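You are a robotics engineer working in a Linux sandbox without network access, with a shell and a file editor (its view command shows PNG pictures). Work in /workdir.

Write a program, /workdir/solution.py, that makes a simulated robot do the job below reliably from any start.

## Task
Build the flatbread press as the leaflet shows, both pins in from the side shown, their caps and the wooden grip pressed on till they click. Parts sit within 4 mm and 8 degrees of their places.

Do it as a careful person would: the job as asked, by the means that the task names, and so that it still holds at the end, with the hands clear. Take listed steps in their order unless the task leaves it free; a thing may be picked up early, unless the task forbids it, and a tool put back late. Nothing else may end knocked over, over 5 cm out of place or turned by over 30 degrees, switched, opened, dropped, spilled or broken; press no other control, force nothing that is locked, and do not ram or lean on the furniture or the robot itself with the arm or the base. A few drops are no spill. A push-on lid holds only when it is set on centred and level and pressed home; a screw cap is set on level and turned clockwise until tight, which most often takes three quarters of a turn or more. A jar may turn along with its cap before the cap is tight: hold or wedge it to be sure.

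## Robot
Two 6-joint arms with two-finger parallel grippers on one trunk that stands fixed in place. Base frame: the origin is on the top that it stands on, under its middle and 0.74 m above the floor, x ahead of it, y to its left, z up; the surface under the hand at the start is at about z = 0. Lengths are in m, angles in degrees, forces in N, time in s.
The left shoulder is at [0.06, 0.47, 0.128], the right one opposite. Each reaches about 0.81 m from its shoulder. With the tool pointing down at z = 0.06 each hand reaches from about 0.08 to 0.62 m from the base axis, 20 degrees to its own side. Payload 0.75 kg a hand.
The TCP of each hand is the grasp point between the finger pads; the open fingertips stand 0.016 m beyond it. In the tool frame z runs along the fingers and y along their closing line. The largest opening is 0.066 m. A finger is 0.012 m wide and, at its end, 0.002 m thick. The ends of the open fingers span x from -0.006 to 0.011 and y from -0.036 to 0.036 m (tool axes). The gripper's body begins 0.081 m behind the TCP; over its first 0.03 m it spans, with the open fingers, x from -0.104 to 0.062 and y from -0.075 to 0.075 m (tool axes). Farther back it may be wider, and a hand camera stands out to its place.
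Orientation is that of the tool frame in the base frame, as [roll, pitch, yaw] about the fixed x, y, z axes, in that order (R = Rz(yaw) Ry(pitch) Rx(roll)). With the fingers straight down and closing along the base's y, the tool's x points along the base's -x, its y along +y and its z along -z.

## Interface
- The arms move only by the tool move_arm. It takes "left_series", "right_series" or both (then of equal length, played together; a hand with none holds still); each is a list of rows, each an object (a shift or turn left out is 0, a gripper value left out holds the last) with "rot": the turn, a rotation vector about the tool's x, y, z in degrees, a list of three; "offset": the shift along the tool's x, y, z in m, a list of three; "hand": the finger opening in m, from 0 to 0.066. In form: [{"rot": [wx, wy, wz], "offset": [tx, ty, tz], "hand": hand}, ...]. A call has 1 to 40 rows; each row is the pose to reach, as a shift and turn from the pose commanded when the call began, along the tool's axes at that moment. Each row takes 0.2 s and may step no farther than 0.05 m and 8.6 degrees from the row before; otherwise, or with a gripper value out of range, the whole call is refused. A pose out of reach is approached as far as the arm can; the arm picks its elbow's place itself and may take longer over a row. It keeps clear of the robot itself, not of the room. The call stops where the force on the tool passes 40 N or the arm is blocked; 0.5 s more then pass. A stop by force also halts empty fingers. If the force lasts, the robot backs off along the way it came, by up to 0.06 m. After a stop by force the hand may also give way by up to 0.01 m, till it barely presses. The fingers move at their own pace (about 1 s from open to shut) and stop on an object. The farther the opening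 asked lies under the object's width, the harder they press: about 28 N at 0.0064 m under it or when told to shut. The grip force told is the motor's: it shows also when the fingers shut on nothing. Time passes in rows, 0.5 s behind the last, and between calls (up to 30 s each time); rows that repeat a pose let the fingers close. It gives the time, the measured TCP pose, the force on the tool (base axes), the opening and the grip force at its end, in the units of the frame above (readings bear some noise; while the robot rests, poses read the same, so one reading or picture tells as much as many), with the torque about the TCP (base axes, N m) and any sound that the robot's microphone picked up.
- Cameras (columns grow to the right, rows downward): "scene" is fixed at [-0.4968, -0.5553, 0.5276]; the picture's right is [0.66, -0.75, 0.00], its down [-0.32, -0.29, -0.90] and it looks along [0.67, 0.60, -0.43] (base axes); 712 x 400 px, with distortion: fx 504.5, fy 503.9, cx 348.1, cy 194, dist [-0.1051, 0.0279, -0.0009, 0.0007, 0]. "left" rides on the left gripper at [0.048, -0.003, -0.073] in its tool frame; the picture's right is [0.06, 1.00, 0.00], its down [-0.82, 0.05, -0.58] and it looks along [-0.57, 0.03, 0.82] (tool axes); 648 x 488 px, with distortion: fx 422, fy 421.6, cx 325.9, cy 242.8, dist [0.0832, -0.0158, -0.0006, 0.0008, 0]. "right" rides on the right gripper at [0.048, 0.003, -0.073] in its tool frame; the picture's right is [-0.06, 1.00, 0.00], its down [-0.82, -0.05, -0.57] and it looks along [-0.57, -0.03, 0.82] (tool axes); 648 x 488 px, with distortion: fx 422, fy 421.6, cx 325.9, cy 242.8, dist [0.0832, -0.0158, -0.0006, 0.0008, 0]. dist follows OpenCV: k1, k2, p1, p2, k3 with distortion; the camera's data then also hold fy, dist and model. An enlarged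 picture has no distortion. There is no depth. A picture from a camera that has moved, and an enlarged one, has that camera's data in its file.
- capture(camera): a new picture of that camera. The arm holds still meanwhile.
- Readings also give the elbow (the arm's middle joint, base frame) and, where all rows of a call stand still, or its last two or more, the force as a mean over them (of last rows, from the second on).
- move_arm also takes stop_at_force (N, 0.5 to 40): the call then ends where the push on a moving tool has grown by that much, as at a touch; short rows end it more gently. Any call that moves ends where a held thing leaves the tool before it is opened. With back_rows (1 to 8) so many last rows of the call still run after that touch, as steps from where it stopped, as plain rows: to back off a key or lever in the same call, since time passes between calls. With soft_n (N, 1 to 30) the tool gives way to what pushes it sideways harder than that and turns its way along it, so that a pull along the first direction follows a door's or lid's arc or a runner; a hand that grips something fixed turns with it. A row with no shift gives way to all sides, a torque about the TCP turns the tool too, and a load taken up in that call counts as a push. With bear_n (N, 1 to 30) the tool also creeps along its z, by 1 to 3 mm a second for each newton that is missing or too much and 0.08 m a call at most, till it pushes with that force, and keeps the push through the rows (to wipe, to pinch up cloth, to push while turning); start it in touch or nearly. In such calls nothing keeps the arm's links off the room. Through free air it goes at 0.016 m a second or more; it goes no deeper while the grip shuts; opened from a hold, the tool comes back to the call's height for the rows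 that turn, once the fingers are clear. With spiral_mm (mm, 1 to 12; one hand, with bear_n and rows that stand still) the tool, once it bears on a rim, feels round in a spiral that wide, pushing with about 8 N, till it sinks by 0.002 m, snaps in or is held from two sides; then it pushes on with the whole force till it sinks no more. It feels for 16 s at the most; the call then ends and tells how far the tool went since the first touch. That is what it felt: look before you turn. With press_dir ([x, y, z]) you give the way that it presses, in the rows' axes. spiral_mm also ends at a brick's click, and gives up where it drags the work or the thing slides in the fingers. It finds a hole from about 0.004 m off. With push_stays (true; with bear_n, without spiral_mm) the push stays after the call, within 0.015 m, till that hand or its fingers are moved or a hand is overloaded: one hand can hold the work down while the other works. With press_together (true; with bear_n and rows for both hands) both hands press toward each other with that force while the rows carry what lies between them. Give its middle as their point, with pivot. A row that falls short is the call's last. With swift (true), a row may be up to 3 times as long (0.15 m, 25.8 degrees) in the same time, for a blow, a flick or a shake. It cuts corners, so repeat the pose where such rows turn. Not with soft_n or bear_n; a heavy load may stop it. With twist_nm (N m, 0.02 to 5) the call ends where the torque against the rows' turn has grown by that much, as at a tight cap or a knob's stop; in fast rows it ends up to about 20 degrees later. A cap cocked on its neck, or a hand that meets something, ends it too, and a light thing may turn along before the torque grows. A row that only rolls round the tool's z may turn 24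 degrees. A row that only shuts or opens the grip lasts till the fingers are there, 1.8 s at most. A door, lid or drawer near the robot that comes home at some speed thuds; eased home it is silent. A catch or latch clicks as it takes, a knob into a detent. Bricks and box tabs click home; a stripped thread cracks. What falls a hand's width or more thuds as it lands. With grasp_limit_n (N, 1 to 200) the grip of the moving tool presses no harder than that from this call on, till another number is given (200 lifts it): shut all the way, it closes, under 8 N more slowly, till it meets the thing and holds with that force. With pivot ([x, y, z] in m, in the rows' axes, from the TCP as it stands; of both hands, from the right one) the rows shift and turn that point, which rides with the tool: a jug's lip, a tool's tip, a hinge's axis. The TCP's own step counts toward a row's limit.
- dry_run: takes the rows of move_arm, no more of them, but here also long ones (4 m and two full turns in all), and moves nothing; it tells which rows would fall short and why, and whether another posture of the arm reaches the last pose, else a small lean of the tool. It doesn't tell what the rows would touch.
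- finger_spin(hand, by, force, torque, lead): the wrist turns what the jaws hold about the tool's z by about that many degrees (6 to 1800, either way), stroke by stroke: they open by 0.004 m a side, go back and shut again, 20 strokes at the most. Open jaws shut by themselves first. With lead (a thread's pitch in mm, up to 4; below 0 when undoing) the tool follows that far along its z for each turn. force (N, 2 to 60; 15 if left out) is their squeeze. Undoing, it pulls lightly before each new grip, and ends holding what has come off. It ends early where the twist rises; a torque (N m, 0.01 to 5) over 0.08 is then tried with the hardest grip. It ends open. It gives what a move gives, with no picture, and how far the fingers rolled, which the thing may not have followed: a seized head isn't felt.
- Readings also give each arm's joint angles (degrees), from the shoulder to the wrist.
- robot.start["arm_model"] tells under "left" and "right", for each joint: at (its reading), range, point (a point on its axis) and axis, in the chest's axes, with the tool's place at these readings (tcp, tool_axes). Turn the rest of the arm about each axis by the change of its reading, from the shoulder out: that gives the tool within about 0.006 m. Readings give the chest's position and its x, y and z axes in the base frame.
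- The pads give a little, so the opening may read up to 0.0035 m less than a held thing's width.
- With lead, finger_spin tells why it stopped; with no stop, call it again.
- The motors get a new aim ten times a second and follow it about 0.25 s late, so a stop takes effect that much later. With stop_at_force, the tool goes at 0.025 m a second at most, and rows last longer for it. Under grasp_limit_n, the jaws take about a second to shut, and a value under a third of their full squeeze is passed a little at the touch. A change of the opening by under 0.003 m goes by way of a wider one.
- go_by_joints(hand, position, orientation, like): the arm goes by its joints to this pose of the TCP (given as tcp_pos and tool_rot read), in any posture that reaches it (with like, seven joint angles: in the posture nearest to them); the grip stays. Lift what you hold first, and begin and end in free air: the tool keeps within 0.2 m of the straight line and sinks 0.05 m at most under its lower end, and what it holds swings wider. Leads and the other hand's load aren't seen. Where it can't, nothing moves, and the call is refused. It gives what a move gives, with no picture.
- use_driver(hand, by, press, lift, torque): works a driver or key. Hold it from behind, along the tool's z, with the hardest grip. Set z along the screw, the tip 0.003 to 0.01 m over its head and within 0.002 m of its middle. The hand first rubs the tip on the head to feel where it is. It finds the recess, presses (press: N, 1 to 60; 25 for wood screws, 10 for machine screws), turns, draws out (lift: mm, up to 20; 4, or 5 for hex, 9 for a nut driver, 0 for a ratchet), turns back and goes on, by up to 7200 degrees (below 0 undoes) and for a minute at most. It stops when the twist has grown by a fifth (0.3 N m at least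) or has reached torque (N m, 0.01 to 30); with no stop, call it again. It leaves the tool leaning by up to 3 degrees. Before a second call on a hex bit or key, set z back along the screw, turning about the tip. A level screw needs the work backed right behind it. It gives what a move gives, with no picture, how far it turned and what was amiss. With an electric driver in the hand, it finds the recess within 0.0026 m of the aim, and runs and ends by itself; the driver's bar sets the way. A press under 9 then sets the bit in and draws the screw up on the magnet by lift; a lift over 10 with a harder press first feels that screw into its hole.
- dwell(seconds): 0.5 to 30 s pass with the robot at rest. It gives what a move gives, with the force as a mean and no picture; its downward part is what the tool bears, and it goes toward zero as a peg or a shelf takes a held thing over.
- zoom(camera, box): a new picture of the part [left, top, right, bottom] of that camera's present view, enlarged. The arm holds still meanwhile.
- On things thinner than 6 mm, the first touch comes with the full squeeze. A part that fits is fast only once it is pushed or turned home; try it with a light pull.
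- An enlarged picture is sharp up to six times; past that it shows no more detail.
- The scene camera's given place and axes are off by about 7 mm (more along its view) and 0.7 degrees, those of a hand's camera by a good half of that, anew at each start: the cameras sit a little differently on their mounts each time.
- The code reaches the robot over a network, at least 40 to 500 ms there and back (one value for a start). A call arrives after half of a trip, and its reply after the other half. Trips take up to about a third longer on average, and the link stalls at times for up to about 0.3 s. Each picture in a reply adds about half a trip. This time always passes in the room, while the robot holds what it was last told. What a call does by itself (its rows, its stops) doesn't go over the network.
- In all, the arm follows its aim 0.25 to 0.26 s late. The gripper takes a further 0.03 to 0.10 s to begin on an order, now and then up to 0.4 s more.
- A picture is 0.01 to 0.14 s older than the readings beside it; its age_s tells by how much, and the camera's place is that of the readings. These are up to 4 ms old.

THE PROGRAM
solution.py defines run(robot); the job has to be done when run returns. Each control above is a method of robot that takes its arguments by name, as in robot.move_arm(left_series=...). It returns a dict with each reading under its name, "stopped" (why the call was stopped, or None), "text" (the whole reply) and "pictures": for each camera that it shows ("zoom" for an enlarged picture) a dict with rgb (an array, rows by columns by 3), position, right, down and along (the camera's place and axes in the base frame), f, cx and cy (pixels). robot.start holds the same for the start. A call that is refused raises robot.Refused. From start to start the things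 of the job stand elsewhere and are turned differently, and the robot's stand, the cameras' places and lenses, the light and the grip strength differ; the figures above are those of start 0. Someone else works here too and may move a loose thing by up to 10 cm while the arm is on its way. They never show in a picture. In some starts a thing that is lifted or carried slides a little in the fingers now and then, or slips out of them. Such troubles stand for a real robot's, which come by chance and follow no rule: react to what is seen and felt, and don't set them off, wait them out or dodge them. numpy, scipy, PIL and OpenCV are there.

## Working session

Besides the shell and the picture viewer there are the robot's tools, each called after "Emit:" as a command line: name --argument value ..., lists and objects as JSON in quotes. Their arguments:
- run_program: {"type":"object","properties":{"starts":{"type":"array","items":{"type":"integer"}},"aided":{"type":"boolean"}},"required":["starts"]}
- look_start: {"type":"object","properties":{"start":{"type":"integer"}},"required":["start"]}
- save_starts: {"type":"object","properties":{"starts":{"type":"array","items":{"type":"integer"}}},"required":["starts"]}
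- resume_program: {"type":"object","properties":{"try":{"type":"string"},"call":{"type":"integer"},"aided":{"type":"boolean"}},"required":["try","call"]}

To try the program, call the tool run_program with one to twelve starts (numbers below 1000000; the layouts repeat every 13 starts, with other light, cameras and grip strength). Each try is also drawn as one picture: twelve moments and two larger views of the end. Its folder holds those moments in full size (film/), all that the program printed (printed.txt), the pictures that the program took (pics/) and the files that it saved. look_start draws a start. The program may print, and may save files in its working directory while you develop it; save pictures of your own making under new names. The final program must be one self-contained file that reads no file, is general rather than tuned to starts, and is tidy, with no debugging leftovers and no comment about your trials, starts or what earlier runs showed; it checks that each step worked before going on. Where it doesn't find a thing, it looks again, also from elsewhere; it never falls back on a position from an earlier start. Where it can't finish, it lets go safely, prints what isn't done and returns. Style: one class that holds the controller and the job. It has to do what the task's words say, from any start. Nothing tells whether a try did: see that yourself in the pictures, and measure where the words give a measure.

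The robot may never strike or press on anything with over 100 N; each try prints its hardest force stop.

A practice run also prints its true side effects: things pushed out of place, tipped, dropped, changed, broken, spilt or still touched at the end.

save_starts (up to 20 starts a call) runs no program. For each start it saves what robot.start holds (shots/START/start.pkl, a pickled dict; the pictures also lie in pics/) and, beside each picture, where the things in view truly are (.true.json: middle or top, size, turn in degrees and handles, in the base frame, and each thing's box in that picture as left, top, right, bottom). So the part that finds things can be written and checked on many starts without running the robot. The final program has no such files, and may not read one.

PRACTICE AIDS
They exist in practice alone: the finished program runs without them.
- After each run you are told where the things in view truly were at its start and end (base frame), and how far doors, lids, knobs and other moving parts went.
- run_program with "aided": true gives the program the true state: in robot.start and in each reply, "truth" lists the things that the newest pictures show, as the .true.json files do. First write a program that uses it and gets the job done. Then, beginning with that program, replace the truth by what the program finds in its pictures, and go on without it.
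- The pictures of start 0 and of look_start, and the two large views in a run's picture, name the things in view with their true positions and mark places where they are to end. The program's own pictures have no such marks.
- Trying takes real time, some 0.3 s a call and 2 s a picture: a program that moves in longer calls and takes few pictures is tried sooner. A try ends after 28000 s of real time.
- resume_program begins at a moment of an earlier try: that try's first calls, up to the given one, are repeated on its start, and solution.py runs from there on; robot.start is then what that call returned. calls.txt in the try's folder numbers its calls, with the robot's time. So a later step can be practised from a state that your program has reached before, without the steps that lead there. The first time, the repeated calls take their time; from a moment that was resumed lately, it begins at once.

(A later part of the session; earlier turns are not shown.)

Emit:
run_program --starts '[26,27,28,29,30,31,32,33,34,35,36,37]' --aided true

```text
start 26: the program ran to its end; ended at 1358 s after 746 calls; force stops 0; side effects: none; picture: runs/032_start26/film.png
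truly, at the start (base frame, m): press base middle [0.223, 0.034, 0.033], turned 139.0 degrees; press plate middle [0.203, 0.317, 0.013], turned -88.0 degrees; press lever middle [0.18, -0.164, 0.008], turned -98.0 degrees; hinge pin middle [0.058, -0.276, 0.016], turned 0.0 degrees; hinge pin middle [0.122, -0.276, 0.016], turned 0.0 degrees; wooden grip middle [0.184, -0.272, 0.012], turned -84.0 degrees; pin cap middle [0.009, 0.094, 0.01], turned -24.0 degrees; pin cap middle [0.053, 0.206, 0.01], turned 17.0 degrees; leaflet middle [0.501, 0.005, 0.133], turned -91.0 degrees
truly, at the end (base frame, m): press base middle [0.311, 0.145, 0.033], turned 145.0 degrees; press plate middle [0.303, 0.133, 0.033], turned 145.0 degrees; press lever middle [0.18, -0.164, 0.008], turned -98.0 degrees; hinge pin middle [0.254, 0.068, 0.033], turned -125.0 degrees; hinge pin middle [0.122, -0.276, 0.016], turned 0.0 degrees; wooden grip middle [0.184, -0.272, 0.012], turned -84.0 degrees; pin cap middle [0.281, 0.049, 0.033], turned -125.0 degrees; pin cap middle [0.053, 0.206, 0.01], turned 17.0 degrees; leaflet middle [0.501, 0.005, 0.133], turned -91.0 degrees
-0.2  1.3] [ 0.5 22.1  1.1] 0.87(46) 0.99(200) | 0.59(237) 0.73(186)
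#662 TRUTH cap off 45 {'centre': [0.245, -0.015, 0.035], 'size': [0.021, 0.021, 0.018], 'yaw': -122.0, 'tilt': 90, 'foot_top_z': [0.02, 0.049]}
Trouble: the base isn't seen where it should be.
#663 LET GO ['plate', None]
   #667 stopped: stopped in row 6 (left hand): the held thing left the tool; the commanded pose is now the measured one
Trouble: the plate slipped out of the fingers.
#667 LET GO [None, None]
#669 SEARCH plate [0.265 0.133 0.   ]
#672 TRUTH base off 42 {'centre': [0.283, 0.113, 0.033], 'size': [0.16, 0.217, 0.066], 'yaw': 144.0, 'tilt': 0, 'foot_top_z': [0.0, 0.066]}
#672 TRUTH plate off 1000 {'centre': [0.276, 0.1, 0.033], 'size': [0.152, 0.182, 0.026], 'yaw': 143.0, 'tilt': 0, 'foot_top_z': [0.02, 0.046]}
#672 TRUTH pin off 44 {'centre': [0.224, 0.037, 0.033], 'size': [0.02, 0.02, 0.07], 'yaw': -126.0, 'tilt': 90, 'foot_top_z': [0.02, 0.047]}
#672 TRUTH cap off 74 {'centre': [0.25, 0.018, 0.033], 'size': [0.021, 0.021, 0.018], 'yaw': -126.0, 'tilt': 90, 'foot_top_z': [0.019, 0.048]}
#672  found plate [290.1 111.7 16.6 | 0.7 -0.6 -128.1]
#672 review
#674 SEARCH base [0.271 0.073 0.018]
#682  found base [286.3 112.3 1.7 | 0.5 0.2 -126.1]
#684 SEARCH base [0.286 0.112 0.022]
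#686  found base [286.7 113.8 0.9 | 0.1 0.2 -126.4]
#688 inspect base moved 43 mm 2 deg
#690 judge low pin 0.73(202) [-1.8  1.9  0.2] 
#691 == mount plate t=1273 cpu=273
#709 take left plate True 15.6 [12.3 0.5 29.2 | -178.6 0.4 -179.6]
#724 TRUTH cap off 80 {'centre': [0.253, 0.023, 0.035], 'size': [0.021, 0.021, 0.018], 'yaw': -126.0, 'tilt': 90, 'foot_top_z': [0.02, 0.049]}
#725    look [-0.6 -0.1  1.4] [-2.3 22.9 -1.8] 0.90(29) 0.98(189) | 0.79(229) 0.85(182)
#728 TRUTH cap off 84 {'centre': [0.259, 0.027, 0.035], 'size': [0.021, 0.021, 0.018], 'yaw': -125.0, 'tilt': 90, 'foot_top_z': [0.02, 0.049]}
#729    look [-3.1  0.1  3.2] [ 0.2 22.7  0.8] 1.00(16) 0.95(220) | 0.78(237) 0.74(184)
#740 TRUTH cap off 90 {'centre': [0.263, 0.033, 0.034], 'size': [0.021, 0.021, 0.018], 'yaw': -125.0, 'tilt': 90, 'foot_top_z': [0.02, 0.048]}
Trouble: the base isn't seen where it should be.
#741 LET GO ['plate', None]
   #744 stopped: stopped in row 7 (left hand): the held thing left the tool; the commanded pose is now the measured one
   #744 heard: thud
Trouble: the plate slipped out of the fingers.
#744 LET GO [None, None]
Not done: plate, low cap, lever, high pin, high cap, grip
#746 end t=1358 cpu=285 rss=234

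start 27: the program ran to its end; ended at 871 s after 577 calls; force stops 0; side effects: none; picture: runs/032_start27/film.png
truly, at the start (base frame, m): press base middle [0.238, 0.03, 0.033], turned -27.0 degrees; press plate middle [0.129, -0.239, 0.013], turned -28.0 degrees; press lever middle [0.135, 0.212, 0.008], turned 91.0 degrees; hinge pin middle [0.292, 0.326, 0.016], turned 180.0 degrees; hinge pin middle [0.228, 0.326, 0.016], turned 180.0 degrees; wooden grip middle [0.086, 0.299, 0.012], turned 76.0 degrees; pin cap middle [0.313, -0.191, 0.01], turned 180.0 degrees; pin cap middle [0.327, -0.256, 0.01], turned 167.0 degrees
truly, at the end (base frame, m): press base middle [0.237, 0.03, 0.033], turned -27.0 degrees; press plate middle [0.244, 0.044, 0.033], turned -27.0 degrees; press lever middle [0.244, 0.043, 0.054], turned -27.0 degrees; hinge pin middle [0.195, -0.057, 0.053], turned 63.0 degrees; hinge pin middle [0.282, 0.116, 0.033], turned 63.0 degrees; wooden grip middle [0.303, 0.16, 0.054], turned -27.0 degrees; pin cap middle [0.166, -0.042, 0.053], turned 63.0 degrees; pin cap middle [0.252, 0.13, 0.033], turned -117.0 degrees
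6(24) 0.99(131) | 0.98(290) 0.95(109) 0.00(0)
#476 press [-5.4 -0.4  1.1]
   #478 heard: snap
#484 judge high cap 0.99(182) [ 2.3  0.2 -0.6] swing 0.8
#488 state base [235.3 36.3 0.3 | 0.1 -0.1 65.0] high pin [-0.2 -0.2 -0.5 | -0.0 0.1 -0.6] high cap [2.5 0.3 -1.0 | -11.1 0.5 -0.8]
#488 == mount grip t=748 cpu=140
#504 take left grip True 22.8 [-4.2 0.0 8.1 | 179.1 15.6 179.6]
#514    look [-42.6  -4.5  -2.5] [-1.4  0.7  0. ] 0.90(313) 0.94(117) 0.85(180) | 0.94(389) 0.99(169) 0.85(152)
#518    look [-39.    0.8   1.1] [-0.3  0.3 -0.2] 0.83(354) 0.81(162) 0.85(180) | 0.93(378) 0.96(168) 0.90(155)
#524    look [-29.5  -0.3  -0.7] [ 0.4 -0.4 -0. ] 0.94(328) 0.97(135) 0.90(152) | 0.94(270) 0.91(168) 0.91(151)
#527    look [-29.3   0.2   0.4] [ 0.4 -0.2 -0.1] 0.94(328) 0.95(131) 0.89(153) | 0.93(265) 0.90(167) 0.91(152)
#530    look [-23.7  -0.3   0.3] [ 0.3 -0.  -0.4] 0.97(314) 0.98(129) 0.90(153) | 0.92(228) 0.88(129) 0.95(145)
#534    look [-15.9  -0.1  -0. ] [ 0.4 -0.1 -0.4] 0.96(270) 0.98(121) 0.89(155) | 0.96(208) 0.96(114) 0.93(146)
#538    look [-9.1 -0.3  0.3] [-0.   0.1 -0.4] 0.97(208) 0.96(79) 0.87(160) | 0.98(193) 0.98(99) 0.93(138)
#542    look [-3.2  0.2  0.5] [ 0.6  0.3 -0.4] 0.93(148) 1.00(49) 0.84(164) | 0.94(191) 0.92(92) 0.95(131)
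#542 press [-3.2  0.2  0.5]
   #545 heard: snap
#548    look [0.4 0.1 0.5] [ 2.3 -0.2  0. ] 0.93(101) 1.00(35) 0.90(167) | 0.99(132) 1.00(39) 0.97(129)
#551    look [0.4 0.1 0.4] [ 2.3 -0.3  0.2] 0.92(106) 1.00(36) 0.86(167) | 0.97(126) 1.00(37) 0.96(131)
#554    look [-0.4  0.1  0.4] [ 2.1 -0.3  0. ] 0.99(97) 1.00(38) 0.90(168) | 0.97(198) 0.98(91) 0.96(129)
#557    look [-0.5  0.1  0.3] [1.5 0.5 0. ] 0.95(107) 1.00(36) 0.87(166) | 0.97(200) 1.00(92) 0.95(130)
#560    look [-0.4  0.1  0.3] [ 1.5  0.3 -0.1] 0.98(107) 1.00(38) 0.88(166) | 0.95(199) 0.96(92) 0.95(129)
#563    look [-0.3  0.1  0.4] [ 1.6  0.3 -0.1] 0.98(103) 1.00(38) 0.90(165) | 0.95(194) 0.94(92) 0.96(129)
#568 judge grip 0.89(417) [-0.6  0.1  0.2] swing -0.6
#570 state base [236.6 34.6 -2.0 | 0.1 -0.5 65.0] high cap [-0.0 0.0 0.0 | 0.0 -0.0 0.0] grip [0.2 0.7 0.4 | 0.3 0.1 -0.2]
#570 review
#574 judge high cap 0.90(161) [ 1.2  0.1 -0.3] high pin 0.82(110) [-0.4  0.5 -0.9] lever 0.99(59) [-1.2  1.  -0.1] swing -2.5
#576 judge grip 0.78(238) [ 0.3 -0.1  0.3] low cap 0.89(164) [ 1.8 -0.  -0.2] low pin 0.77(101) [-0.3  0.1 -0.8] lever 0.98(62) [-0.1 -0.5  0.1] plate 1.00(78) [ 1.  -0.4 -0.1] swing -0.5
The press is built.
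#577 end t=871 cpu=158 rss=239

start 28: the program ran to its end; ended at 3813 s after 2031 calls; force stops 3, the hardest at 45 N; side effects: none; picture: runs/032_start28/film.png
truly, at the start (base frame, m): press base middle [0.194, -0.005, 0.033], turned 87.0 degrees; press plate middle [0.123, -0.289, 0.013], turned -104.0 degrees; press lever middle [0.127, 0.145, 0.008], turned 97.0 degrees; hinge pin middle [0.242, 0.326, 0.016], turned 180.0 degrees; hinge pin middle [0.178, 0.326, 0.016], turned 180.0 degrees; wooden grip middle [-0.041, 0.261, 0.012], turned 124.0 degrees; pin cap middle [0.262, -0.176, 0.01], turned -166.0 degrees; pin cap middle [0.324, -0.174, 0.01], turned -159.0 degrees
truly, at the end (base frame, m): press base middle [0.226, -0.009, 0.033], turned 47.0 degrees; press plate middle [0.216, 0.003, 0.033], turned 49.0 degrees; press lever middle [0.214, 0.002, 0.054], turned 47.0 degrees; hinge pin middle [0.156, 0.058, 0.033], turned -43.0 degrees; hinge pin middle [0.177, 0.333, 0.019], turned 124.0 degrees; wooden grip middle [-0.041, 0.261, 0.012], turned 124.0 degrees; pin cap middle [0.134, 0.034, 0.033], turned -43.0 degrees; pin cap middle [0.324, -0.174, 0.01], turned -159.0 degrees
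 358.2 9.9 | -0.2 6.5 -92.3]
#1632 take left high pin False 38.1 
#1635 SEARCH high pin [0.184 0.357 0.007]
#1639  found high pin [183.5 359.4 9.9 | 0.0 6.5 -90.1]
#1676 take left high pin False 38.1 
#1679 SEARCH high pin [0.182 0.358 0.007]
#1683  found high pin [145.9 39.3 14.9 | 0.1 0.3 -14.8]
#1685 SEARCH high pin [0.146 0.039 0.015]
#1705  found high pin [187.1 356.6 10.4 | 0.5 6.4 -95.7]
#1707 SEARCH high pin [0.187 0.357 0.01 ]
#1711  found high pin [186.7 356.7 9.9 | 0.2 6.6 -98.7]
#1713 SEARCH high pin [0.187 0.357 0.01 ]
#1717  found high pin [186.8 356.3 9.8 | 0.2 6.6 -98.6]
#1719 SEARCH high pin [0.187 0.356 0.01 ]
#1723  found high pin [186.5 356.8 9.8 | 0.2 6.5 -98.7]
#1725 SEARCH high pin [0.186 0.357 0.01 ]
Trouble: the high pin is not found.
#1769 LET GO [None, None]
#1771 SEARCH high pin None
#1773  found high pin [192.9 49.5 16.6 | 0.1 0.0 -138.0]
#1773 review
#1777 judge lever 0.92(77) [ 0.1  1.1 -0. ] swing -1.7
#1779 judge low cap 0.93(159) [ 1.8 -0.1 -0.2] low pin 0.77(102) [-0.3  0.1 -1. ] lever 0.85(194) [ 0.7  0.3 -0. ] plate 0.99(106) [0.7 0.4 0.1] swing 0.1
#1780 == mount high pin t=2882 cpu=371
#1782 SEARCH high pin [0.193 0.049 0.017]
Trouble: the high pin is not found.
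#1822 LET GO [None, None]
#1824 SEARCH high pin None
Trouble: the high pin is not found.
#1860 LET GO [None, None]
#1862 SEARCH high pin None
Trouble: the high pin is not found.
#1898 LET GO [None, None]
#1900 SEARCH high pin None
#1902  found high pin [192.9 48.8 16.8 | 0.1 -0.0 -136.6]
#1902 review
#1906 judge lever 1.00(63) [-0.   1.  -0.1] swing -0.0
#1908 judge low cap 0.93(158) [ 1.7 -0.1 -0.2] low pin 0.76(102) [-0.4  0.1 -0.9] lever 0.90(185) [0.7 0.1 0. ] plate 0.96(97) [ 0.8 -0.2  0. ] swing 0.0
#1909 == mount high pin t=3355 cpu=572
#1911 SEARCH high pin [0.193 0.049 0.017]
#1929  found high pin [192.7 48.9 16.4 | 0.1 0.0 -137.8]
#1931 SEARCH high pin [0.193 0.049 0.016]
#1949  found high pin [193.0 49.7 16.8 | 0.1 0.0 -136.9]
#1951 SEARCH high pin [0.193 0.05  0.017]
#1969  found high pin [192.5 49.4 16.7 | 0.1 0.0 -138.2]
#1971 SEARCH high pin [0.192 0.049 0.017]
#1989  found high pin [193.1 49.3 16.9 | 0.1 0.0 -137.1]
#1991 SEARCH high pin [0.193 0.049 0.017]
#2009  found high pin [192.5 49.3 16.6 | 0.1 -0.0 -137.2]
#2011 SEARCH high pin [0.192 0.049 0.017]
#2029  found high pin [192.6 49.4 16.8 | 0.1 0.1 -138.2]
Trouble: the high pin can't be made out.
#2029 LET GO [None, None]
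Not done: high pin, high cap, grip
#2031 end t=3813 cpu=764 rss=273

start 29: the program ran to its end; ended at 2269 s after 912 calls; force stops 0; side effects: none; picture: runs/032_start29/film.png
truly, at the start (base frame, m): press base middle [0.191, -0.023, 0.033], turned -96.0 degrees; press plate middle [0.26, 0.329, 0.013], turned -103.0 degrees; press lever middle [0.124, -0.165, 0.008], turned -100.0 degrees; hinge pin middle [0.058, -0.276, 0.016], turned 0.0 degrees; hinge pin middle [0.122, -0.276, 0.016], turned 0.0 degrees; wooden grip middle [0.341, -0.208, 0.012], turned -97.0 degrees; pin cap middle [0.147, 0.188, 0.01], turned -20.0 degrees
truly, at the end (base frame, m): press base middle [0.191, -0.023, 0.033], turned -96.0 degrees; press plate middle [0.26, 0.329, 0.013], turned -103.0 degrees; press lever middle [0.124, -0.165, 0.008], turned -100.0 degrees; hinge pin middle [0.058, -0.276, 0.016], turned 0.0 degrees; hinge pin middle [0.122, -0.276, 0.016], turned 0.0 degrees; wooden grip middle [0.341, -0.208, 0.012], turned -97.0 degrees; pin cap middle [0.147, 0.188, 0.01], turned -20.0 degrees; leaflet middle [0.512, 0.0, 0.133], turned -93.0 degrees
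8 0.4 0.8 1.  0.3 0.9 1.3 0.7 1.  0.7]
#36 survey t=78 cpu=22
#54 SEARCH low pin None
#82  found low pin [52.7 -302.1 16.2 | 0.0 -0.0 88.5]
#82 SEARCH high pin None
Trouble: the high pin is not found.
#118 LET GO [None, None]
#152 gauge 12 [1.  0.8 0.3 0.5 0.9 1.8 1.1 1.1 0.6 0.4 0.9 1.6]
#152 gauge 12 [1.  0.8 0.3 0.5 0.9 1.8 1.1 1.1 0.6 0.4 0.9 1.6]
#152 survey t=381 cpu=135
#170 SEARCH high pin None
Trouble: the high pin is not found.
#206 LET GO [None, None]
#240 gauge 12 [1.  0.8 0.6 0.4 1.  2.  1.  0.9 0.7 1.  0.9 2.2]
#240 gauge 12 [1.  0.8 0.6 0.4 1.  2.  1.  0.9 0.7 1.  0.9 2.2]
#240 survey t=603 cpu=216
#258 SEARCH high pin None
Trouble: the high pin is not found.
#294 LET GO [None, None]
#328 gauge 12 [1.  1.5 0.5 0.6 0.9 1.2 0.9 1.  0.8 0.8 1.  2.5]
#328 gauge 12 [1.  1.5 0.5 0.6 0.9 1.2 0.9 1.  0.8 0.8 1.  2.5]
#328 survey t=820 cpu=294
#346 SEARCH high pin None
Trouble: the high pin is not found.
#382 LET GO [None, None]
#416 gauge 12 [0.6 1.2 0.6 0.6 0.9 1.9 0.9 1.1 0.7 0.6 1.  2. ]
#416 gauge 12 [0.6 1.2 0.6 0.6 0.9 1.9 0.9 1.1 0.7 0.6 1.  2. ]
#416 survey t=1036 cpu=369
#434 SEARCH high pin None
Trouble: the high pin is not found.
#470 LET GO [None, None]
#504 gauge 12 [0.7 1.1 0.7 0.5 1.  2.1 1.  1.1 0.8 0.7 0.8 2.1]
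#504 gauge 12 [0.7 1.1 0.7 0.5 1.  2.1 1.  1.1 0.8 0.7 0.8 2.1]
#504 survey t=1256 cpu=449
#522 SEARCH high pin None
Trouble: the high pin is not found.
#558 LET GO [None, None]
#592 gauge 12 [0.7 1.4 0.6 0.4 0.9 1.6 1.1 1.1 0.6 0.6 1.  1.7]
#592 gauge 12 [0.7 1.4 0.6 0.4 0.9 1.6 1.1 1.1 0.6 0.6 1.  1.7]
#592 survey t=1477 cpu=531
#610 SEARCH high pin None
Trouble: the high pin is not found.
#646 LET GO [None, None]
#680 gauge 12 [0.8 1.  0.7 0.5 0.9 1.8 1.  1.4 0.7 0.5 1.1 1.7]
#680 gauge 12 [0.8 1.  0.7 0.5 0.9 1.8 1.  1.4 0.7 0.5 1.1 1.7]
#680 survey t=1692 cpu=604
#698 SEARCH high pin None
Trouble: the high pin is not found.
#734 LET GO [None, None]
#768 gauge 12 [0.8 0.8 1.  0.4 0.8 1.7 0.8 1.1 0.7 0.7 0.8 2.2]
#768 gauge 12 [0.8 0.8 1.  0.4 0.8 1.7 0.8 1.1 0.7 0.7 0.8 2.2]
#768 survey t=1903 cpu=676
#786 SEARCH high pin None
Trouble: the high pin is not found.
#822 LET GO [None, None]
#856 gauge 12 [0.7 0.9 0.5 0.5 1.1 1.9 0.7 1.2 0.8 0.8 1.2 2. ]
#856 gauge 12 [0.7 0.9 0.5 0.5 1.1 1.9 0.7 1.2 0.8 0.8 1.2 2. ]
#856 survey t=2117 cpu=747
#874 SEARCH high pin None
Trouble: the high pin is not found.
#910 LET GO [None, None]
Not done: plate, low pin, low cap, lever, high pin, high cap, grip
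#912 end t=2269 cpu=810 rss=564

start 30: the program ran to its end; ended at 1358 s after 665 calls; force stops 0; side effects: none; picture: runs/032_start30/film.png
truly, at the start (base frame, m): press base middle [0.178, 0.072, 0.033], turned -12.0 degrees; press plate middle [0.244, 0.347, 0.013], turned -9.0 degrees; press lever middle [0.094, -0.119, 0.008], turned -99.0 degrees; hinge pin middle [0.058, -0.276, 0.016], turned 0.0 degrees; hinge pin middle [0.122, -0.276, 0.016], turned 0.0 degrees; wooden grip middle [0.252, -0.253, 0.012], turned -82.0 degrees; pin cap middle [0.015, 0.218, 0.01], turned -23.0 degrees; pin cap middle [0.049, 0.307, 0.01], turned -19.0 degrees; leaflet middle [0.433, -0.088, 0.133], turned -98.0 degrees
truly, at the end (base frame, m): press base middle [0.214, 0.081, 0.033], turned -149.0 degrees; press plate middle [0.222, 0.067, 0.033], turned -148.0 degrees; press lever middle [0.221, 0.067, 0.054], turned -149.0 degrees; hinge pin middle [0.263, -0.002, 0.033], turned -60.0 degrees; hinge pin middle [0.122, -0.276, 0.016], turned 0.0 degrees; wooden grip middle [0.252, -0.253, 0.012], turned -82.0 degrees; pin cap middle [0.291, 0.015, 0.033], turned -59.0 degrees; pin cap middle [0.049, 0.307, 0.01], turned -19.0 degrees; leaflet middle [0.433, -0.088, 0.133], turned -98.0 degrees
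made out.
#562 LET GO [None, None]
#564 review
#568 judge low cap 0.86(173) [1.4 0.1 0.1] low pin 0.57(140) [-0.4  0.2 -0.5] 
#569 == mount plate t=1122 cpu=228
#571 SEARCH plate [0.217 0.084 0.025]
#573  found plate [218.8 80.9 16.8 | 0.3 1.5 121.1]
#575 SEARCH plate [0.217 0.084 0.025]
#577  found plate [218.8 80.6 16.5 | -0.0 1.6 121.3]
#579 SEARCH plate [0.217 0.083 0.024]
#581  found plate [218.8 80.5 16.6 | -0.0 1.6 121.2]
#583 SEARCH plate [0.217 0.083 0.024]
#585  found plate [218.8 80.5 16.5 | -0.0 1.7 121.2]
#587 SEARCH plate [0.217 0.083 0.024]
#589  found plate [218.7 80.7 16.4 | 0.0 1.9 121.2]
#591 SEARCH plate [0.217 0.084 0.024]
#593  found plate [218.7 80.8 16.3 | -0.1 1.9 121.1]
Trouble: the plate can't be made out.
#593 LET GO [None, None]
#595 review
#597 SEARCH base [0.219 0.082 0.016]
#599  found base [219.1 81.5 -1.3 | -0.1 -0.3 -58.6]
#603 judge low cap 0.86(170) [ 1.8  0.  -0. ] low pin 0.56(138) [-0.5  0.2 -0.7] 
#604 == mount plate t=1211 cpu=249
#606 SEARCH plate [0.217 0.084 0.024]
#608  found plate [218.5 81.0 16.6 | 0.3 1.6 121.0]
#610 SEARCH plate [0.217 0.084 0.024]
#612  found plate [218.9 80.6 16.6 | 0.3 1.6 121.1]
#614 SEARCH plate [0.217 0.083 0.025]
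#616  found plate [218.5 80.9 16.4 | -0.1 1.5 121.2]
#618 SEARCH plate [0.217 0.084 0.024]
#620  found plate [218.7 80.8 16.4 | -0.0 1.6 121.2]
#622 SEARCH plate [0.217 0.084 0.024]
#624  found plate [218.6 80.9 16.4 | 0.3 1.6 121.1]
#626 SEARCH plate [0.217 0.084 0.024]
#628  found plate [218.6 81.3 16.5 | 0.3 1.5 121.0]
Trouble: the plate can't be made out.
#628 LET GO [None, None]
#630 review
#632 SEARCH base [0.219 0.082 0.017]
#634  found base [218.7 81.3 -1.5 | -0.1 -0.2 -58.6]
#638 judge low cap 0.88(170) [ 1.5  0.1 -0.1] low pin 0.58(141) [-0.5  0.1 -0.5] 
#639 == mount plate t=1298 cpu=269
#641 SEARCH plate [0.217 0.084 0.024]
#643  found plate [218.7 80.8 16.5 | -0.1 1.5 121.1]
#645 SEARCH plate [0.217 0.084 0.024]
#647  found plate [218.7 80.7 16.3 | -0.0 1.6 121.3]
#649 SEARCH plate [0.217 0.083 0.024]
#651  found plate [218.8 80.6 16.4 | -0.0 1.6 121.1]
#653 SEARCH plate [0.217 0.083 0.024]
#655  found plate [218.6 80.9 16.5 | -0.1 1.6 121.2]
#657 SEARCH plate [0.217 0.084 0.024]
#659  found plate [219.0 80.9 16.5 | 0.2 1.7 121.1]
#661 SEARCH plate [0.217 0.084 0.024]
#663  found plate [218.2 80.9 16.3 | -0.0 1.6 121.2]
Trouble: the plate can't be made out.
#663 LET GO [None, None]
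Not done: plate, lever, high pin, high cap, grip
#665 end t=1358 cpu=283 rss=228

start 31: the program ran to its end; ended at 1529 s after 1139 calls; force stops 3, the hardest at 48 N; side effects: none; picture: runs/032_start31/film.png
truly, at the start (base frame, m): press base middle [0.168, 0.075, 0.033], turned 91.0 degrees; press plate middle [0.287, 0.388, 0.013], turned 170.0 degrees; press lever middle [0.105, -0.185, 0.008], turned -98.0 degrees; hinge pin middle [0.058, -0.276, 0.016], turned 0.0 degrees; hinge pin middle [0.122, -0.276, 0.016], turned 0.0 degrees; wooden grip middle [0.243, -0.287, 0.012], turned -80.0 degrees; pin cap middle [0.114, 0.236, 0.01], turned -4.0 degrees; pin cap middle [0.143, 0.306, 0.01], turned -18.0 degrees; leaflet middle [0.433, -0.067, 0.133], turned -88.0 degrees
truly, at the end (base frame, m): press base middle [0.195, 0.102, 0.033], turned -170.0 degrees; press plate middle [0.198, 0.087, 0.033], turned -169.0 degrees; press lever middle [0.199, 0.087, 0.054], turned -170.0 degrees; hinge pin middle [0.177, 0.198, 0.053], turned -80.0 degrees; hinge pin middle [0.211, 0.008, 0.033], turned -80.0 degrees; wooden grip middle [0.222, -0.042, 0.054], turned -170.0 degrees; pin cap middle [0.243, 0.013, 0.033], turned -80.0 degrees; pin cap middle [0.209, 0.203, 0.053], turned -80.0 degrees; leaflet middle [0.433, -0.067, 0.133], turned -88.0 degrees
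270) 0.99(84) 0.99(90)
#1031    look [-9.   0.7  1.4] [-0.1 -0.3  1.5] 0.99(153) 1.00(28) 0.98(127) | 0.96(270) 0.98(84) 0.98(88)
#1034    look [-5.2  0.8  1.1] [0.2 0.1 0.9] 0.99(152) 1.00(29) 0.99(126) | 0.93(268) 0.87(81) 0.96(70)
#1047    look [-4.8 -0.2  1.1] [-0.3 -0.2  0.7] 0.96(153) 1.00(27) 0.97(127) | 0.98(159) 0.96(86) 0.00(0)
#1051 press [-5.  -0.3  1.1]
   #1053 heard: snap
#1059 judge high cap 0.94(181) [ 1.7 -0.3 -0.4] swing -1.7
#1062 state base [198.7 101.7 -0.2 | -0.3 -0.4 -79.9] high pin [-0.3 0.3 -0.3 | -0.0 -0.1 0.4] high cap [2.0 -0.5 -0.7 | 1.4 0.3 0.7]
#1062 == mount grip t=1383 cpu=219
#1077 take right grip True 23.1 [-4.2 -0.0 12.3 | 179.6 -16.3 -179.8]
#1087    look [-41.9  -1.   -2.8] [0.1 0.6 0.3] 0.84(520) 0.85(148) 0.82(174) | 0.91(387) 0.88(175) 0.85(163)
#1093    look [-29.4  -0.5   0.4] [-1.3  0.3  0.2] 0.90(303) 0.89(144) 0.93(171) | 0.94(249) 0.93(165) 0.93(155)
#1096    look [-24.1  -0.4   0.5] [-1.6  0.3  0.4] 0.82(269) 0.68(125) 0.95(172) | 0.92(212) 0.89(128) 0.94(155)
#1100    look [-17.2  -0.4  -0.1] [-1.1  0.8  0.6] 0.83(208) 0.64(88) 0.95(176) | 0.91(204) 0.86(114) 0.93(153)
#1104    look [-7.6 -0.1 -0.2] [-0.3  1.1  0.7] 0.85(156) 0.75(57) 0.91(176) | 0.90(189) 0.82(94) 0.97(143)
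#1107    look [-4.9  0.4 -0.6] [-0.7  0.4  0.4] 0.86(146) 0.71(67) 0.89(181) | 0.89(187) 0.81(90) 0.98(139)
#1110    look [-3.9  0.3  0.1] [-0.2  0.6  0.3] 0.81(140) 0.76(44) 0.88(180) | 0.88(167) 0.82(90) 0.95(138)
#1110 press [-3.9  0.3  0.1]
   #1113 heard: snap
#1116    look [ 0.5  0.2 -0.1] [0.2 0.5 0.3] 0.77(89) 0.63(51) 0.89(183) | 0.95(135) 1.00(56) 0.96(134)
#1119    look [ 0.1 -0.9  0.7] [-0.7  0.8  1. ] 0.75(100) 0.56(53) 0.87(182) | 0.90(130) 1.00(56) 0.96(136)
#1122    look [ 0.3 -1.   1.1] [-1.1  0.8  1.3] 0.75(90) 0.56(50) 0.85(182) | 0.98(146) 0.99(56) 0.96(135)
#1125    look [ 0.3 -0.9  0.9] [-0.9  0.7  1.2] 0.74(86) 0.57(52) 0.88(182) | 0.94(174) 0.92(91) 0.96(133)
#1130 judge grip 0.94(416) [-0.7  0.   0.1] swing 0.6
#1132 state base [198.4 102.9 -0.8 | 0.1 0.1 -80.1] high cap [-0.0 -0.0 0.0 | 0.0 0.0 0.0] grip [-0.7 -0.6 0.6 | -0.5 -0.0 -0.1]
#1132 review
#1136 judge high cap 0.93(161) [ 1.4  0.  -0.4] high pin 0.86(106) [-0.7  0.7 -0.8] lever 0.91(64) [-0.4  0.8 -0. ] swing 0.3
#1138 judge grip 0.84(236) [-1.2 -0.1 -0. ] low cap 0.88(166) [ 1.7 -0.2 -0.3] low pin 0.78(103) [-0.3  0.6 -0.7] lever 0.98(106) [-0.2 -0.2  0. ] plate 1.00(54) [ 0.9 -0.4  0.2] swing 0.7
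The press is built.
#1139 end t=1529 cpu=276 rss=225

start 32: the program ran to its end; ended at 1562 s after 729 calls; force stops 0; side effects: none; picture: runs/032_start32/film.png
truly, at the start (base frame, m): press base middle [0.23, 0.091, 0.033], turned 151.0 degrees; press plate middle [0.064, -0.204, 0.013], turned 163.0 degrees; press lever middle [0.15, 0.253, 0.008], turned 91.0 degrees; hinge pin middle [0.242, 0.376, 0.016], turned 180.0 degrees; hinge pin middle [0.178, 0.376, 0.016], turned 180.0 degrees; wooden grip middle [0.011, 0.333, 0.012], turned 108.0 degrees; pin cap middle [0.267, -0.141, 0.01], turned -180.0 degrees; pin cap middle [0.269, -0.227, 0.01], turned 172.0 degrees
truly, at the end (base frame, m): press base middle [0.245, 0.098, 0.033], turned 142.0 degrees; press plate middle [0.235, 0.085, 0.033], turned 142.0 degrees; press lever middle [0.235, 0.086, 0.054], turned 142.0 degrees; hinge pin middle [0.184, 0.023, 0.033], turned 50.0 degrees; wooden grip middle [0.011, 0.333, 0.012], turned 108.0 degrees; pin cap middle [0.267, -0.141, 0.01], turned -180.0 degrees; pin cap middle [0.209, 0.002, 0.033], turned -130.0 degrees
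2  0.1  2. ] [-1.1  0.3 -0.6] 0.99(80) 0.94(91) | 0.99(176) 0.97(57)
#499    look [-0.1  0.3  1.9] [ 0.   0.4 -0.7] 0.99(79) 0.95(91) | 0.99(177) 0.96(57)
#504 judge lever 0.85(160) [0.  0.5 0.3] swing -2.2
#506 state base [243.7 99.5 -0.2 | 0.2 0.2 -128.6] low cap [-0.0 0.0 0.0 | -0.0 0.0 -0.0] lever [0.0 0.5 0.3 | 0.1 0.1 -0.8]
#506 == mount high pin t=998 cpu=243
Trouble: the high pin lies where it can't be taken.
#509 LET GO [None, None]
#511 review
#515 judge lever 0.83(80) [-0.  0.  0.] swing -1.4
#517 judge low cap 0.91(170) [ 1.5  0.1 -0.6] low pin 0.71(101) [-0.3 -0.3 -1. ] lever 0.89(172) [ 0.2 -0.7  0. ] plate 1.00(71) [1.2 0.3 0. ] swing -0.1
#518 == mount high pin t=1034 cpu=249
Trouble: the high pin lies where it can't be taken.
#520 LET GO [None, None]
#522 review
#526 judge lever 0.86(82) [0.  0.1 0. ] swing -1.5
#528 judge low cap 0.92(170) [ 1.4  0.2 -0.6] low pin 0.77(101) [-0.4 -0.4 -1. ] lever 0.88(172) [ 0.2 -1.3  0. ] plate 1.00(67) [1.5 1.  0.1] swing -0.0
#529 == mount high pin t=1066 cpu=255
Trouble: the high pin lies where it can't be taken.
#531 LET GO [None, None]
#533 review
#537 judge lever 0.86(102) [0.3 0.3 0.2] swing 1.5
#539 judge low cap 0.87(170) [ 1.4  0.2 -0.5] low pin 0.82(104) [-0.5 -0.4 -1. ] lever 0.88(171) [ 0.2 -1.1  0. ] plate 1.00(70) [1.5 0.3 0.1] swing -0.0
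#540 == mount high pin t=1097 cpu=258
Trouble: the high pin lies where it can't be taken.
#542 LET GO [None, None]
#544 review
#548 judge lever 0.83(94) [0.2 0.2 0.2] swing 1.5
#550 judge low cap 0.91(170) [ 1.3  0.2 -0.5] low pin 0.80(105) [-0.6 -0.5 -0.9] lever 0.90(171) [ 0.2 -1.3  0.1] plate 1.00(65) [1.6 0.6 0.1] swing -0.1
Trouble: the plate isn't in its seat.
#550 LET GO [None, None]
#552 review
#556 judge lever 0.82(87) [0.1 0.2 0.1] swing 1.7
#558 judge low cap 0.91(170) [ 0.5  0.2 -0.2] low pin 0.73(103) [-0.6 -0.4 -0.7] lever 0.93(172) [ 0.6 -0.8  0.1] swing 0.6
#559 == mount plate t=1154 cpu=266
#561 SEARCH plate [0.241 0.096 0.029]
#563 TRUTH plate off 1000 {'centre': [0.235, 0.085, 0.033], 'size': [0.152, 0.182, 0.026], 'yaw': 142.0, 'tilt': 0, 'foot_top_z': [0.02, 0.046]}
Trouble: the plate is not found.
#613 LET GO [None, None]
#615 SEARCH plate None
Trouble: the plate is not found.
#651 LET GO [None, None]
#653 SEARCH plate None
Trouble: the plate is not found.
#689 LET GO [None, None]
#691 SEARCH plate None
Trouble: the plate is not found.
#727 LET GO [None, None]
Not done: plate, high pin, high cap, grip
#729 end t=1562 cpu=327 rss=271

start 33: the program ran to its end; ended at 923 s after 519 calls; force stops 0; side effects: none; picture: runs/032_start33/film.png
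truly, at the start (base frame, m): press base middle [0.177, 0.082, 0.033], turned 15.0 degrees; press plate middle [0.287, 0.343, 0.013], turned 83.0 degrees; press lever middle [0.217, -0.078, 0.008], turned -91.0 degrees; hinge pin middle [0.058, -0.276, 0.016], turned 0.0 degrees; hinge pin middle [0.122, -0.276, 0.016], turned 0.0 degrees; wooden grip middle [0.247, -0.199, 0.012], turned -78.0 degrees; pin cap middle [0.011, 0.156, 0.01], turned 22.0 degrees; pin cap middle [-0.023, 0.221, 0.01], turned -5.0 degrees; leaflet middle [0.485, -0.077, 0.133], turned -85.0 degrees
truly, at the end (base frame, m): press base middle [0.252, 0.102, 0.033], turned -170.0 degrees; press plate middle [0.255, 0.086, 0.033], turned -169.0 degrees; press lever middle [0.214, -0.077, 0.008], turned -90.0 degrees; hinge pin middle [0.267, 0.006, 0.033], turned -80.0 degrees; hinge pin middle [0.122, -0.276, 0.016], turned 0.0 degrees; wooden grip middle [0.247, -0.199, 0.012], turned -78.0 degrees; pin cap middle [0.011, 0.156, 0.01], turned 22.0 degrees; pin cap middle [0.3, 0.012, 0.033], turned -80.0 degrees; leaflet middle [0.485, -0.077, 0.133], turned -85.0 degrees
0.2 -0.1] low pin 0.83(101) [-0.5 -0.4 -0.7] plate 1.00(226) [0.4 0.9 0.2] 
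#370 == mount lever t=699 cpu=143
#389 take right lever True 15.5 [-99.4 0.6 30.6 | 179.2 9.7 -0.3]
#392 TRUTH lever off 13 {'centre': [0.213, -0.087, 0.047], 'size': [0.016, 0.016, 0.246], 'yaw': -93.0, 'tilt': 90, 'foot_top_z': [0.039, 0.055]}
#398    look [ 6.7  2.4 39.7] [-0.3  3.  -1.3] 1.00(49) 0.81(92) | 0.84(249) 0.80(80)
#402    look [-0.4  0.6 34. ] [ 0.5  0.4 -0.5] 1.00(47) 0.92(94) | 0.84(221) 0.74(75)
#408    look [-1.5  0.3 26.2] [ 1.4  0.2 -0.1] 1.00(80) 1.00(89) | 0.86(207) 0.92(106)
#411    look [-0.4  0.5 15.8] [1.5 0.1 0. ] 1.00(76) 0.96(90) | 0.97(112) 0.91(82)
#414    look [-0.   0.4 16.1] [ 1.3  0.3 -0.2] 1.00(73) 0.97(90) | 0.90(106) 0.87(83)
#417    look [-0.7  0.4 12.5] [1.2 0.1 0. ] 1.00(66) 0.97(91) | 0.96(129) 0.80(77)
#420    look [-0.8  0.6 12.8] [ 1.1  0.2 -0.1] 1.00(72) 0.93(90) | 0.97(127) 0.77(76)
#423    look [-0.9  0.6 13. ] [ 0.9  0.2 -0. ] 1.00(74) 0.94(90) | 0.96(126) 0.77(76)
#423 BACK OUT lever
#430    look [ 3.6 -1.  32.3] [-0.6 -0.3  0. ] 1.00(56) 0.79(90) | 0.84(229) 0.71(70)
#442    look [ 2.8 -2.6 21.6] [-1.1 -0.9 -0.2] 0.95(77) 0.74(91) | 0.80(182) 0.87(68)
#454    look [ 2.3 -4.9 32.8] [0.1 0.5 0. ] 0.97(69) 0.98(89) | 0.85(258) 0.82(78)
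#466    look [ 2.3 -1.3 19.7] [0.2 0.3 0.2] 1.00(79) 0.74(90) | 0.85(161) 0.94(63)
Trouble: the right hand can't reach where it has to go.
#466 LET GO [None, 'lever']
#467 BACK OUT lever
Trouble: the right hand can't reach where it has to go.
#469 LET GO [None, 'lever']
#470 BACK OUT lever
Trouble: the right hand can't reach where it has to go.
#473 LET GO [None, 'lever']
#474 BACK OUT lever
Trouble: the right hand can't reach where it has to go.
#476 LET GO [None, 'lever']
#477 BACK OUT lever
Trouble: the right hand can't reach where it has to go.
#480 LET GO [None, 'lever']
#481 BACK OUT lever
Trouble: the right hand can't reach where it has to go.
#484 LET GO [None, 'lever']
#485 BACK OUT lever
Trouble: the right hand can't reach where it has to go.
#487 LET GO [None, 'lever']
#488 BACK OUT lever
Trouble: the right hand can't reach where it has to go.
#491 LET GO [None, 'lever']
#492 BACK OUT lever
#513 review
#515 inspect base moved 6 mm 1 deg
#517 judge low cap 0.85(166) [ 1.5  0.1 -0.2] low pin 0.75(103) [-0.5 -0.1 -0.4] plate 1.00(222) [ 1.9  0.7 -0.1] 
Trouble: the plate isn't in its seat.
#517 LET GO [None, None]
Not done: plate, lever, high pin, high cap, grip
#519 end t=923 cpu=166 rss=232

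start 34: the program ran to its end; ended at 1615 s after 780 calls; force stops 1, the hardest at 40 N; side effects: none; picture: runs/032_start34/film.png
truly, at the start (base frame, m): press base middle [0.2, -0.006, 0.033], turned 110.0 degrees; press plate middle [0.055, -0.269, 0.013], turned -47.0 degrees; press lever middle [0.127, 0.234, 0.008], turned 85.0 degrees; hinge pin middle [0.242, 0.326, 0.016], turned 180.0 degrees; hinge pin middle [0.178, 0.326, 0.016], turned 180.0 degrees; wooden grip middle [0.038, 0.32, 0.012], turned 117.0 degrees; pin cap middle [0.209, -0.199, 0.01], turned 158.0 degrees; pin cap middle [0.278, -0.253, 0.01], turned -155.0 degrees
truly, at the end (base frame, m): press base middle [0.245, 0.051, 0.033], turned 140.0 degrees; press plate middle [0.234, 0.041, 0.033], turned 142.0 degrees; press lever middle [0.235, 0.039, 0.054], turned 140.0 degrees; hinge pin middle [0.182, -0.021, 0.033], turned 51.0 degrees; hinge pin middle [0.178, 0.326, 0.016], turned 180.0 degrees; wooden grip middle [0.038, 0.32, 0.012], turned 117.0 degrees; pin cap middle [0.207, -0.042, 0.033], turned -129.0 degrees; pin cap middle [0.278, -0.253, 0.01], turned -155.0 degrees
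 11.2 | -179.8 -0.5 -0.3]
#289    look [ 6.   0.6 35. ] [0.4 0.7 0.1] 1.00(107) 0.98(66) | 0.90(345) 1.00(122)
#293    look [-1.2 -1.5 31.7] [-0.   0.1  0. ] 0.98(108) 0.94(66) | 0.92(345) 1.00(125)
#299    look [ 0.5  0.6 24.4] [ 1.  -0.1  0. ] 1.00(58) 1.00(64) | 0.90(235) 0.98(117)
#306    look [-0.4 -0.3 22.3] [ 0.3  0.2 -0. ] 1.00(62) 1.00(64) | 0.89(232) 0.98(118)
#309    look [ 0.2  0.9 17.9] [ 0.8  0.1 -0.1] 1.00(71) 1.00(66) | 0.91(189) 0.99(94)
#313    look [ 0.3  0.  10.4] [-0.4  0.3  0.3] 1.00(77) 1.00(63) | 0.96(167) 0.99(81)
#317    look [0.3 0.7 2.5] [0.1 0.3 0.1] 0.99(92) 0.98(48) | 0.98(173) 0.93(57)
#319    look [0.4 0.8 2.5] [0.3 0.3 0.2] 0.99(91) 0.98(48) | 0.98(173) 0.93(57)
#324 judge lever 0.88(144) [ 0.2  0.5 -0.2] swing -0.9
#326 state base [243.0 49.4 1.6 | -0.0 0.2 -130.1] low cap [-0.0 0.0 0.0 | 0.0 -0.0 -0.0] lever [0.2 0.5 -0.2 | -0.0 -0.1 -0.4]
#326 == mount high pin t=508 cpu=146
#347 take left high pin False 38.0 
#369 take left high pin False 37.9 
#391 take left high pin False 38.0 
#412 take left high pin False 38.0 
#433 take left high pin False 37.9 
Trouble: the high pin can't be picked up.
#433 LET GO [None, None]
#435 review
#439 judge lever 0.81(85) [ 0.2 -0.5 -0. ] swing 0.6
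#441 judge low cap 0.93(142) [ 1.2 -0.2 -0.2] low pin 0.49(143) [-3.2 -0.2 -0.9] lever 0.80(196) [ 0.2 -0.3  0. ] plate 1.00(85) [ 0.9 -2.   0.2] swing -2.4
Trouble: the low pin isn't in its seat.
#441 LET GO [None, None]
#443 SEARCH low pin [ 0.159 -0.004  0.   ]
#445 TRUTH pin off 346 {'centre': [0.182, -0.021, 0.033], 'size': [0.02, 0.02, 0.07], 'yaw': 51.0, 'tilt': 90, 'foot_top_z': [0.022, 0.045]}
Trouble: the low pin is not found.
#484 LET GO [None, None]
#486 SEARCH low pin [ 0.159 -0.004  0.   ]
Trouble: the low pin is not found.
#526 LET GO [None, None]
#528 SEARCH low pin [ 0.159 -0.004  0.   ]
Trouble: the low pin is not found.
#568 LET GO [None, None]
#570 SEARCH low pin [ 0.159 -0.004  0.   ]
Trouble: the low pin is not found.
#610 LET GO [None, None]
#612 SEARCH low pin [ 0.159 -0.004  0.   ]
Trouble: the low pin is not found.
#652 LET GO [None, None]
#654 SEARCH low pin [ 0.159 -0.004  0.   ]
Trouble: the low pin is not found.
#694 LET GO [None, None]
#696 SEARCH low pin [ 0.159 -0.004  0.   ]
Trouble: the low pin is not found.
#736 LET GO [None, None]
#738 SEARCH low pin [ 0.159 -0.004  0.   ]
Trouble: the low pin is not found.
#778 LET GO [None, None]
Not done: low pin, high pin, high cap, grip
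#780 end t=1615 cpu=556 rss=231

start 35: the program ran to its end; ended at 1843 s after 922 calls; force stops 0; side effects: none; picture: runs/032_start35/film.png
truly, at the start (base frame, m): press base middle [0.23, 0.102, 0.033], turned -34.0 degrees; press plate middle [0.301, 0.384, 0.013], turned -18.0 degrees; press lever middle [0.197, -0.138, 0.008], turned -109.0 degrees; hinge pin middle [0.058, -0.276, 0.016], turned 0.0 degrees; hinge pin middle [0.122, -0.276, 0.016], turned 0.0 degrees; wooden grip middle [0.258, -0.294, 0.012], turned -71.0 degrees; pin cap middle [0.009, 0.213, 0.01], turned -13.0 degrees; pin cap middle [-0.011, 0.263, 0.01], turned 14.0 degrees; leaflet middle [0.513, 0.013, 0.133], turned -88.0 degrees
truly, at the end (base frame, m): press base middle [0.218, 0.028, 0.033], turned -89.0 degrees; press plate middle [0.234, 0.027, 0.033], turned -88.0 degrees; press lever middle [0.234, 0.029, 0.054], turned -88.0 degrees; hinge pin middle [0.315, 0.029, 0.033], turned 1.0 degrees; hinge pin middle [0.122, 0.012, 0.054], turned -1.0 degrees; wooden grip middle [0.258, -0.294, 0.012], turned -71.0 degrees; pin cap middle [0.314, 0.062, 0.033], turned 2.0 degrees; pin cap middle [-0.011, 0.263, 0.01], turned 14.0 degrees; leaflet middle [0.513, 0.013, 0.133], turned -88.0 degrees
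.1 1.2]
#827 SEARCH base [0.215 0.026 0.02 ]
#829  found base [215.5 25.7 -0.0 | -0.3 -0.2 1.3]
#831 SEARCH base [0.215 0.026 0.02 ]
#833  found base [215.6 25.9 0.0 | -0.2 -0.1 1.3]
Trouble: the base can't be made out.
#833 LET GO [None, None]
#835 review
#837 SEARCH base [0.216 0.026 0.02 ]
#839  found base [215.6 25.5 0.1 | -0.2 -0.1 1.3]
#841 SEARCH base [0.216 0.026 0.02 ]
#843  found base [215.4 25.6 -0.0 | -0.3 -0.2 1.3]
#845 SEARCH base [0.215 0.026 0.02 ]
#847  found base [215.6 25.1 0.2 | -0.3 -0.2 1.3]
#849 SEARCH base [0.216 0.025 0.02 ]
#851  found base [215.8 25.8 0.0 | -0.3 -0.2 1.3]
#853 SEARCH base [0.216 0.026 0.02 ]
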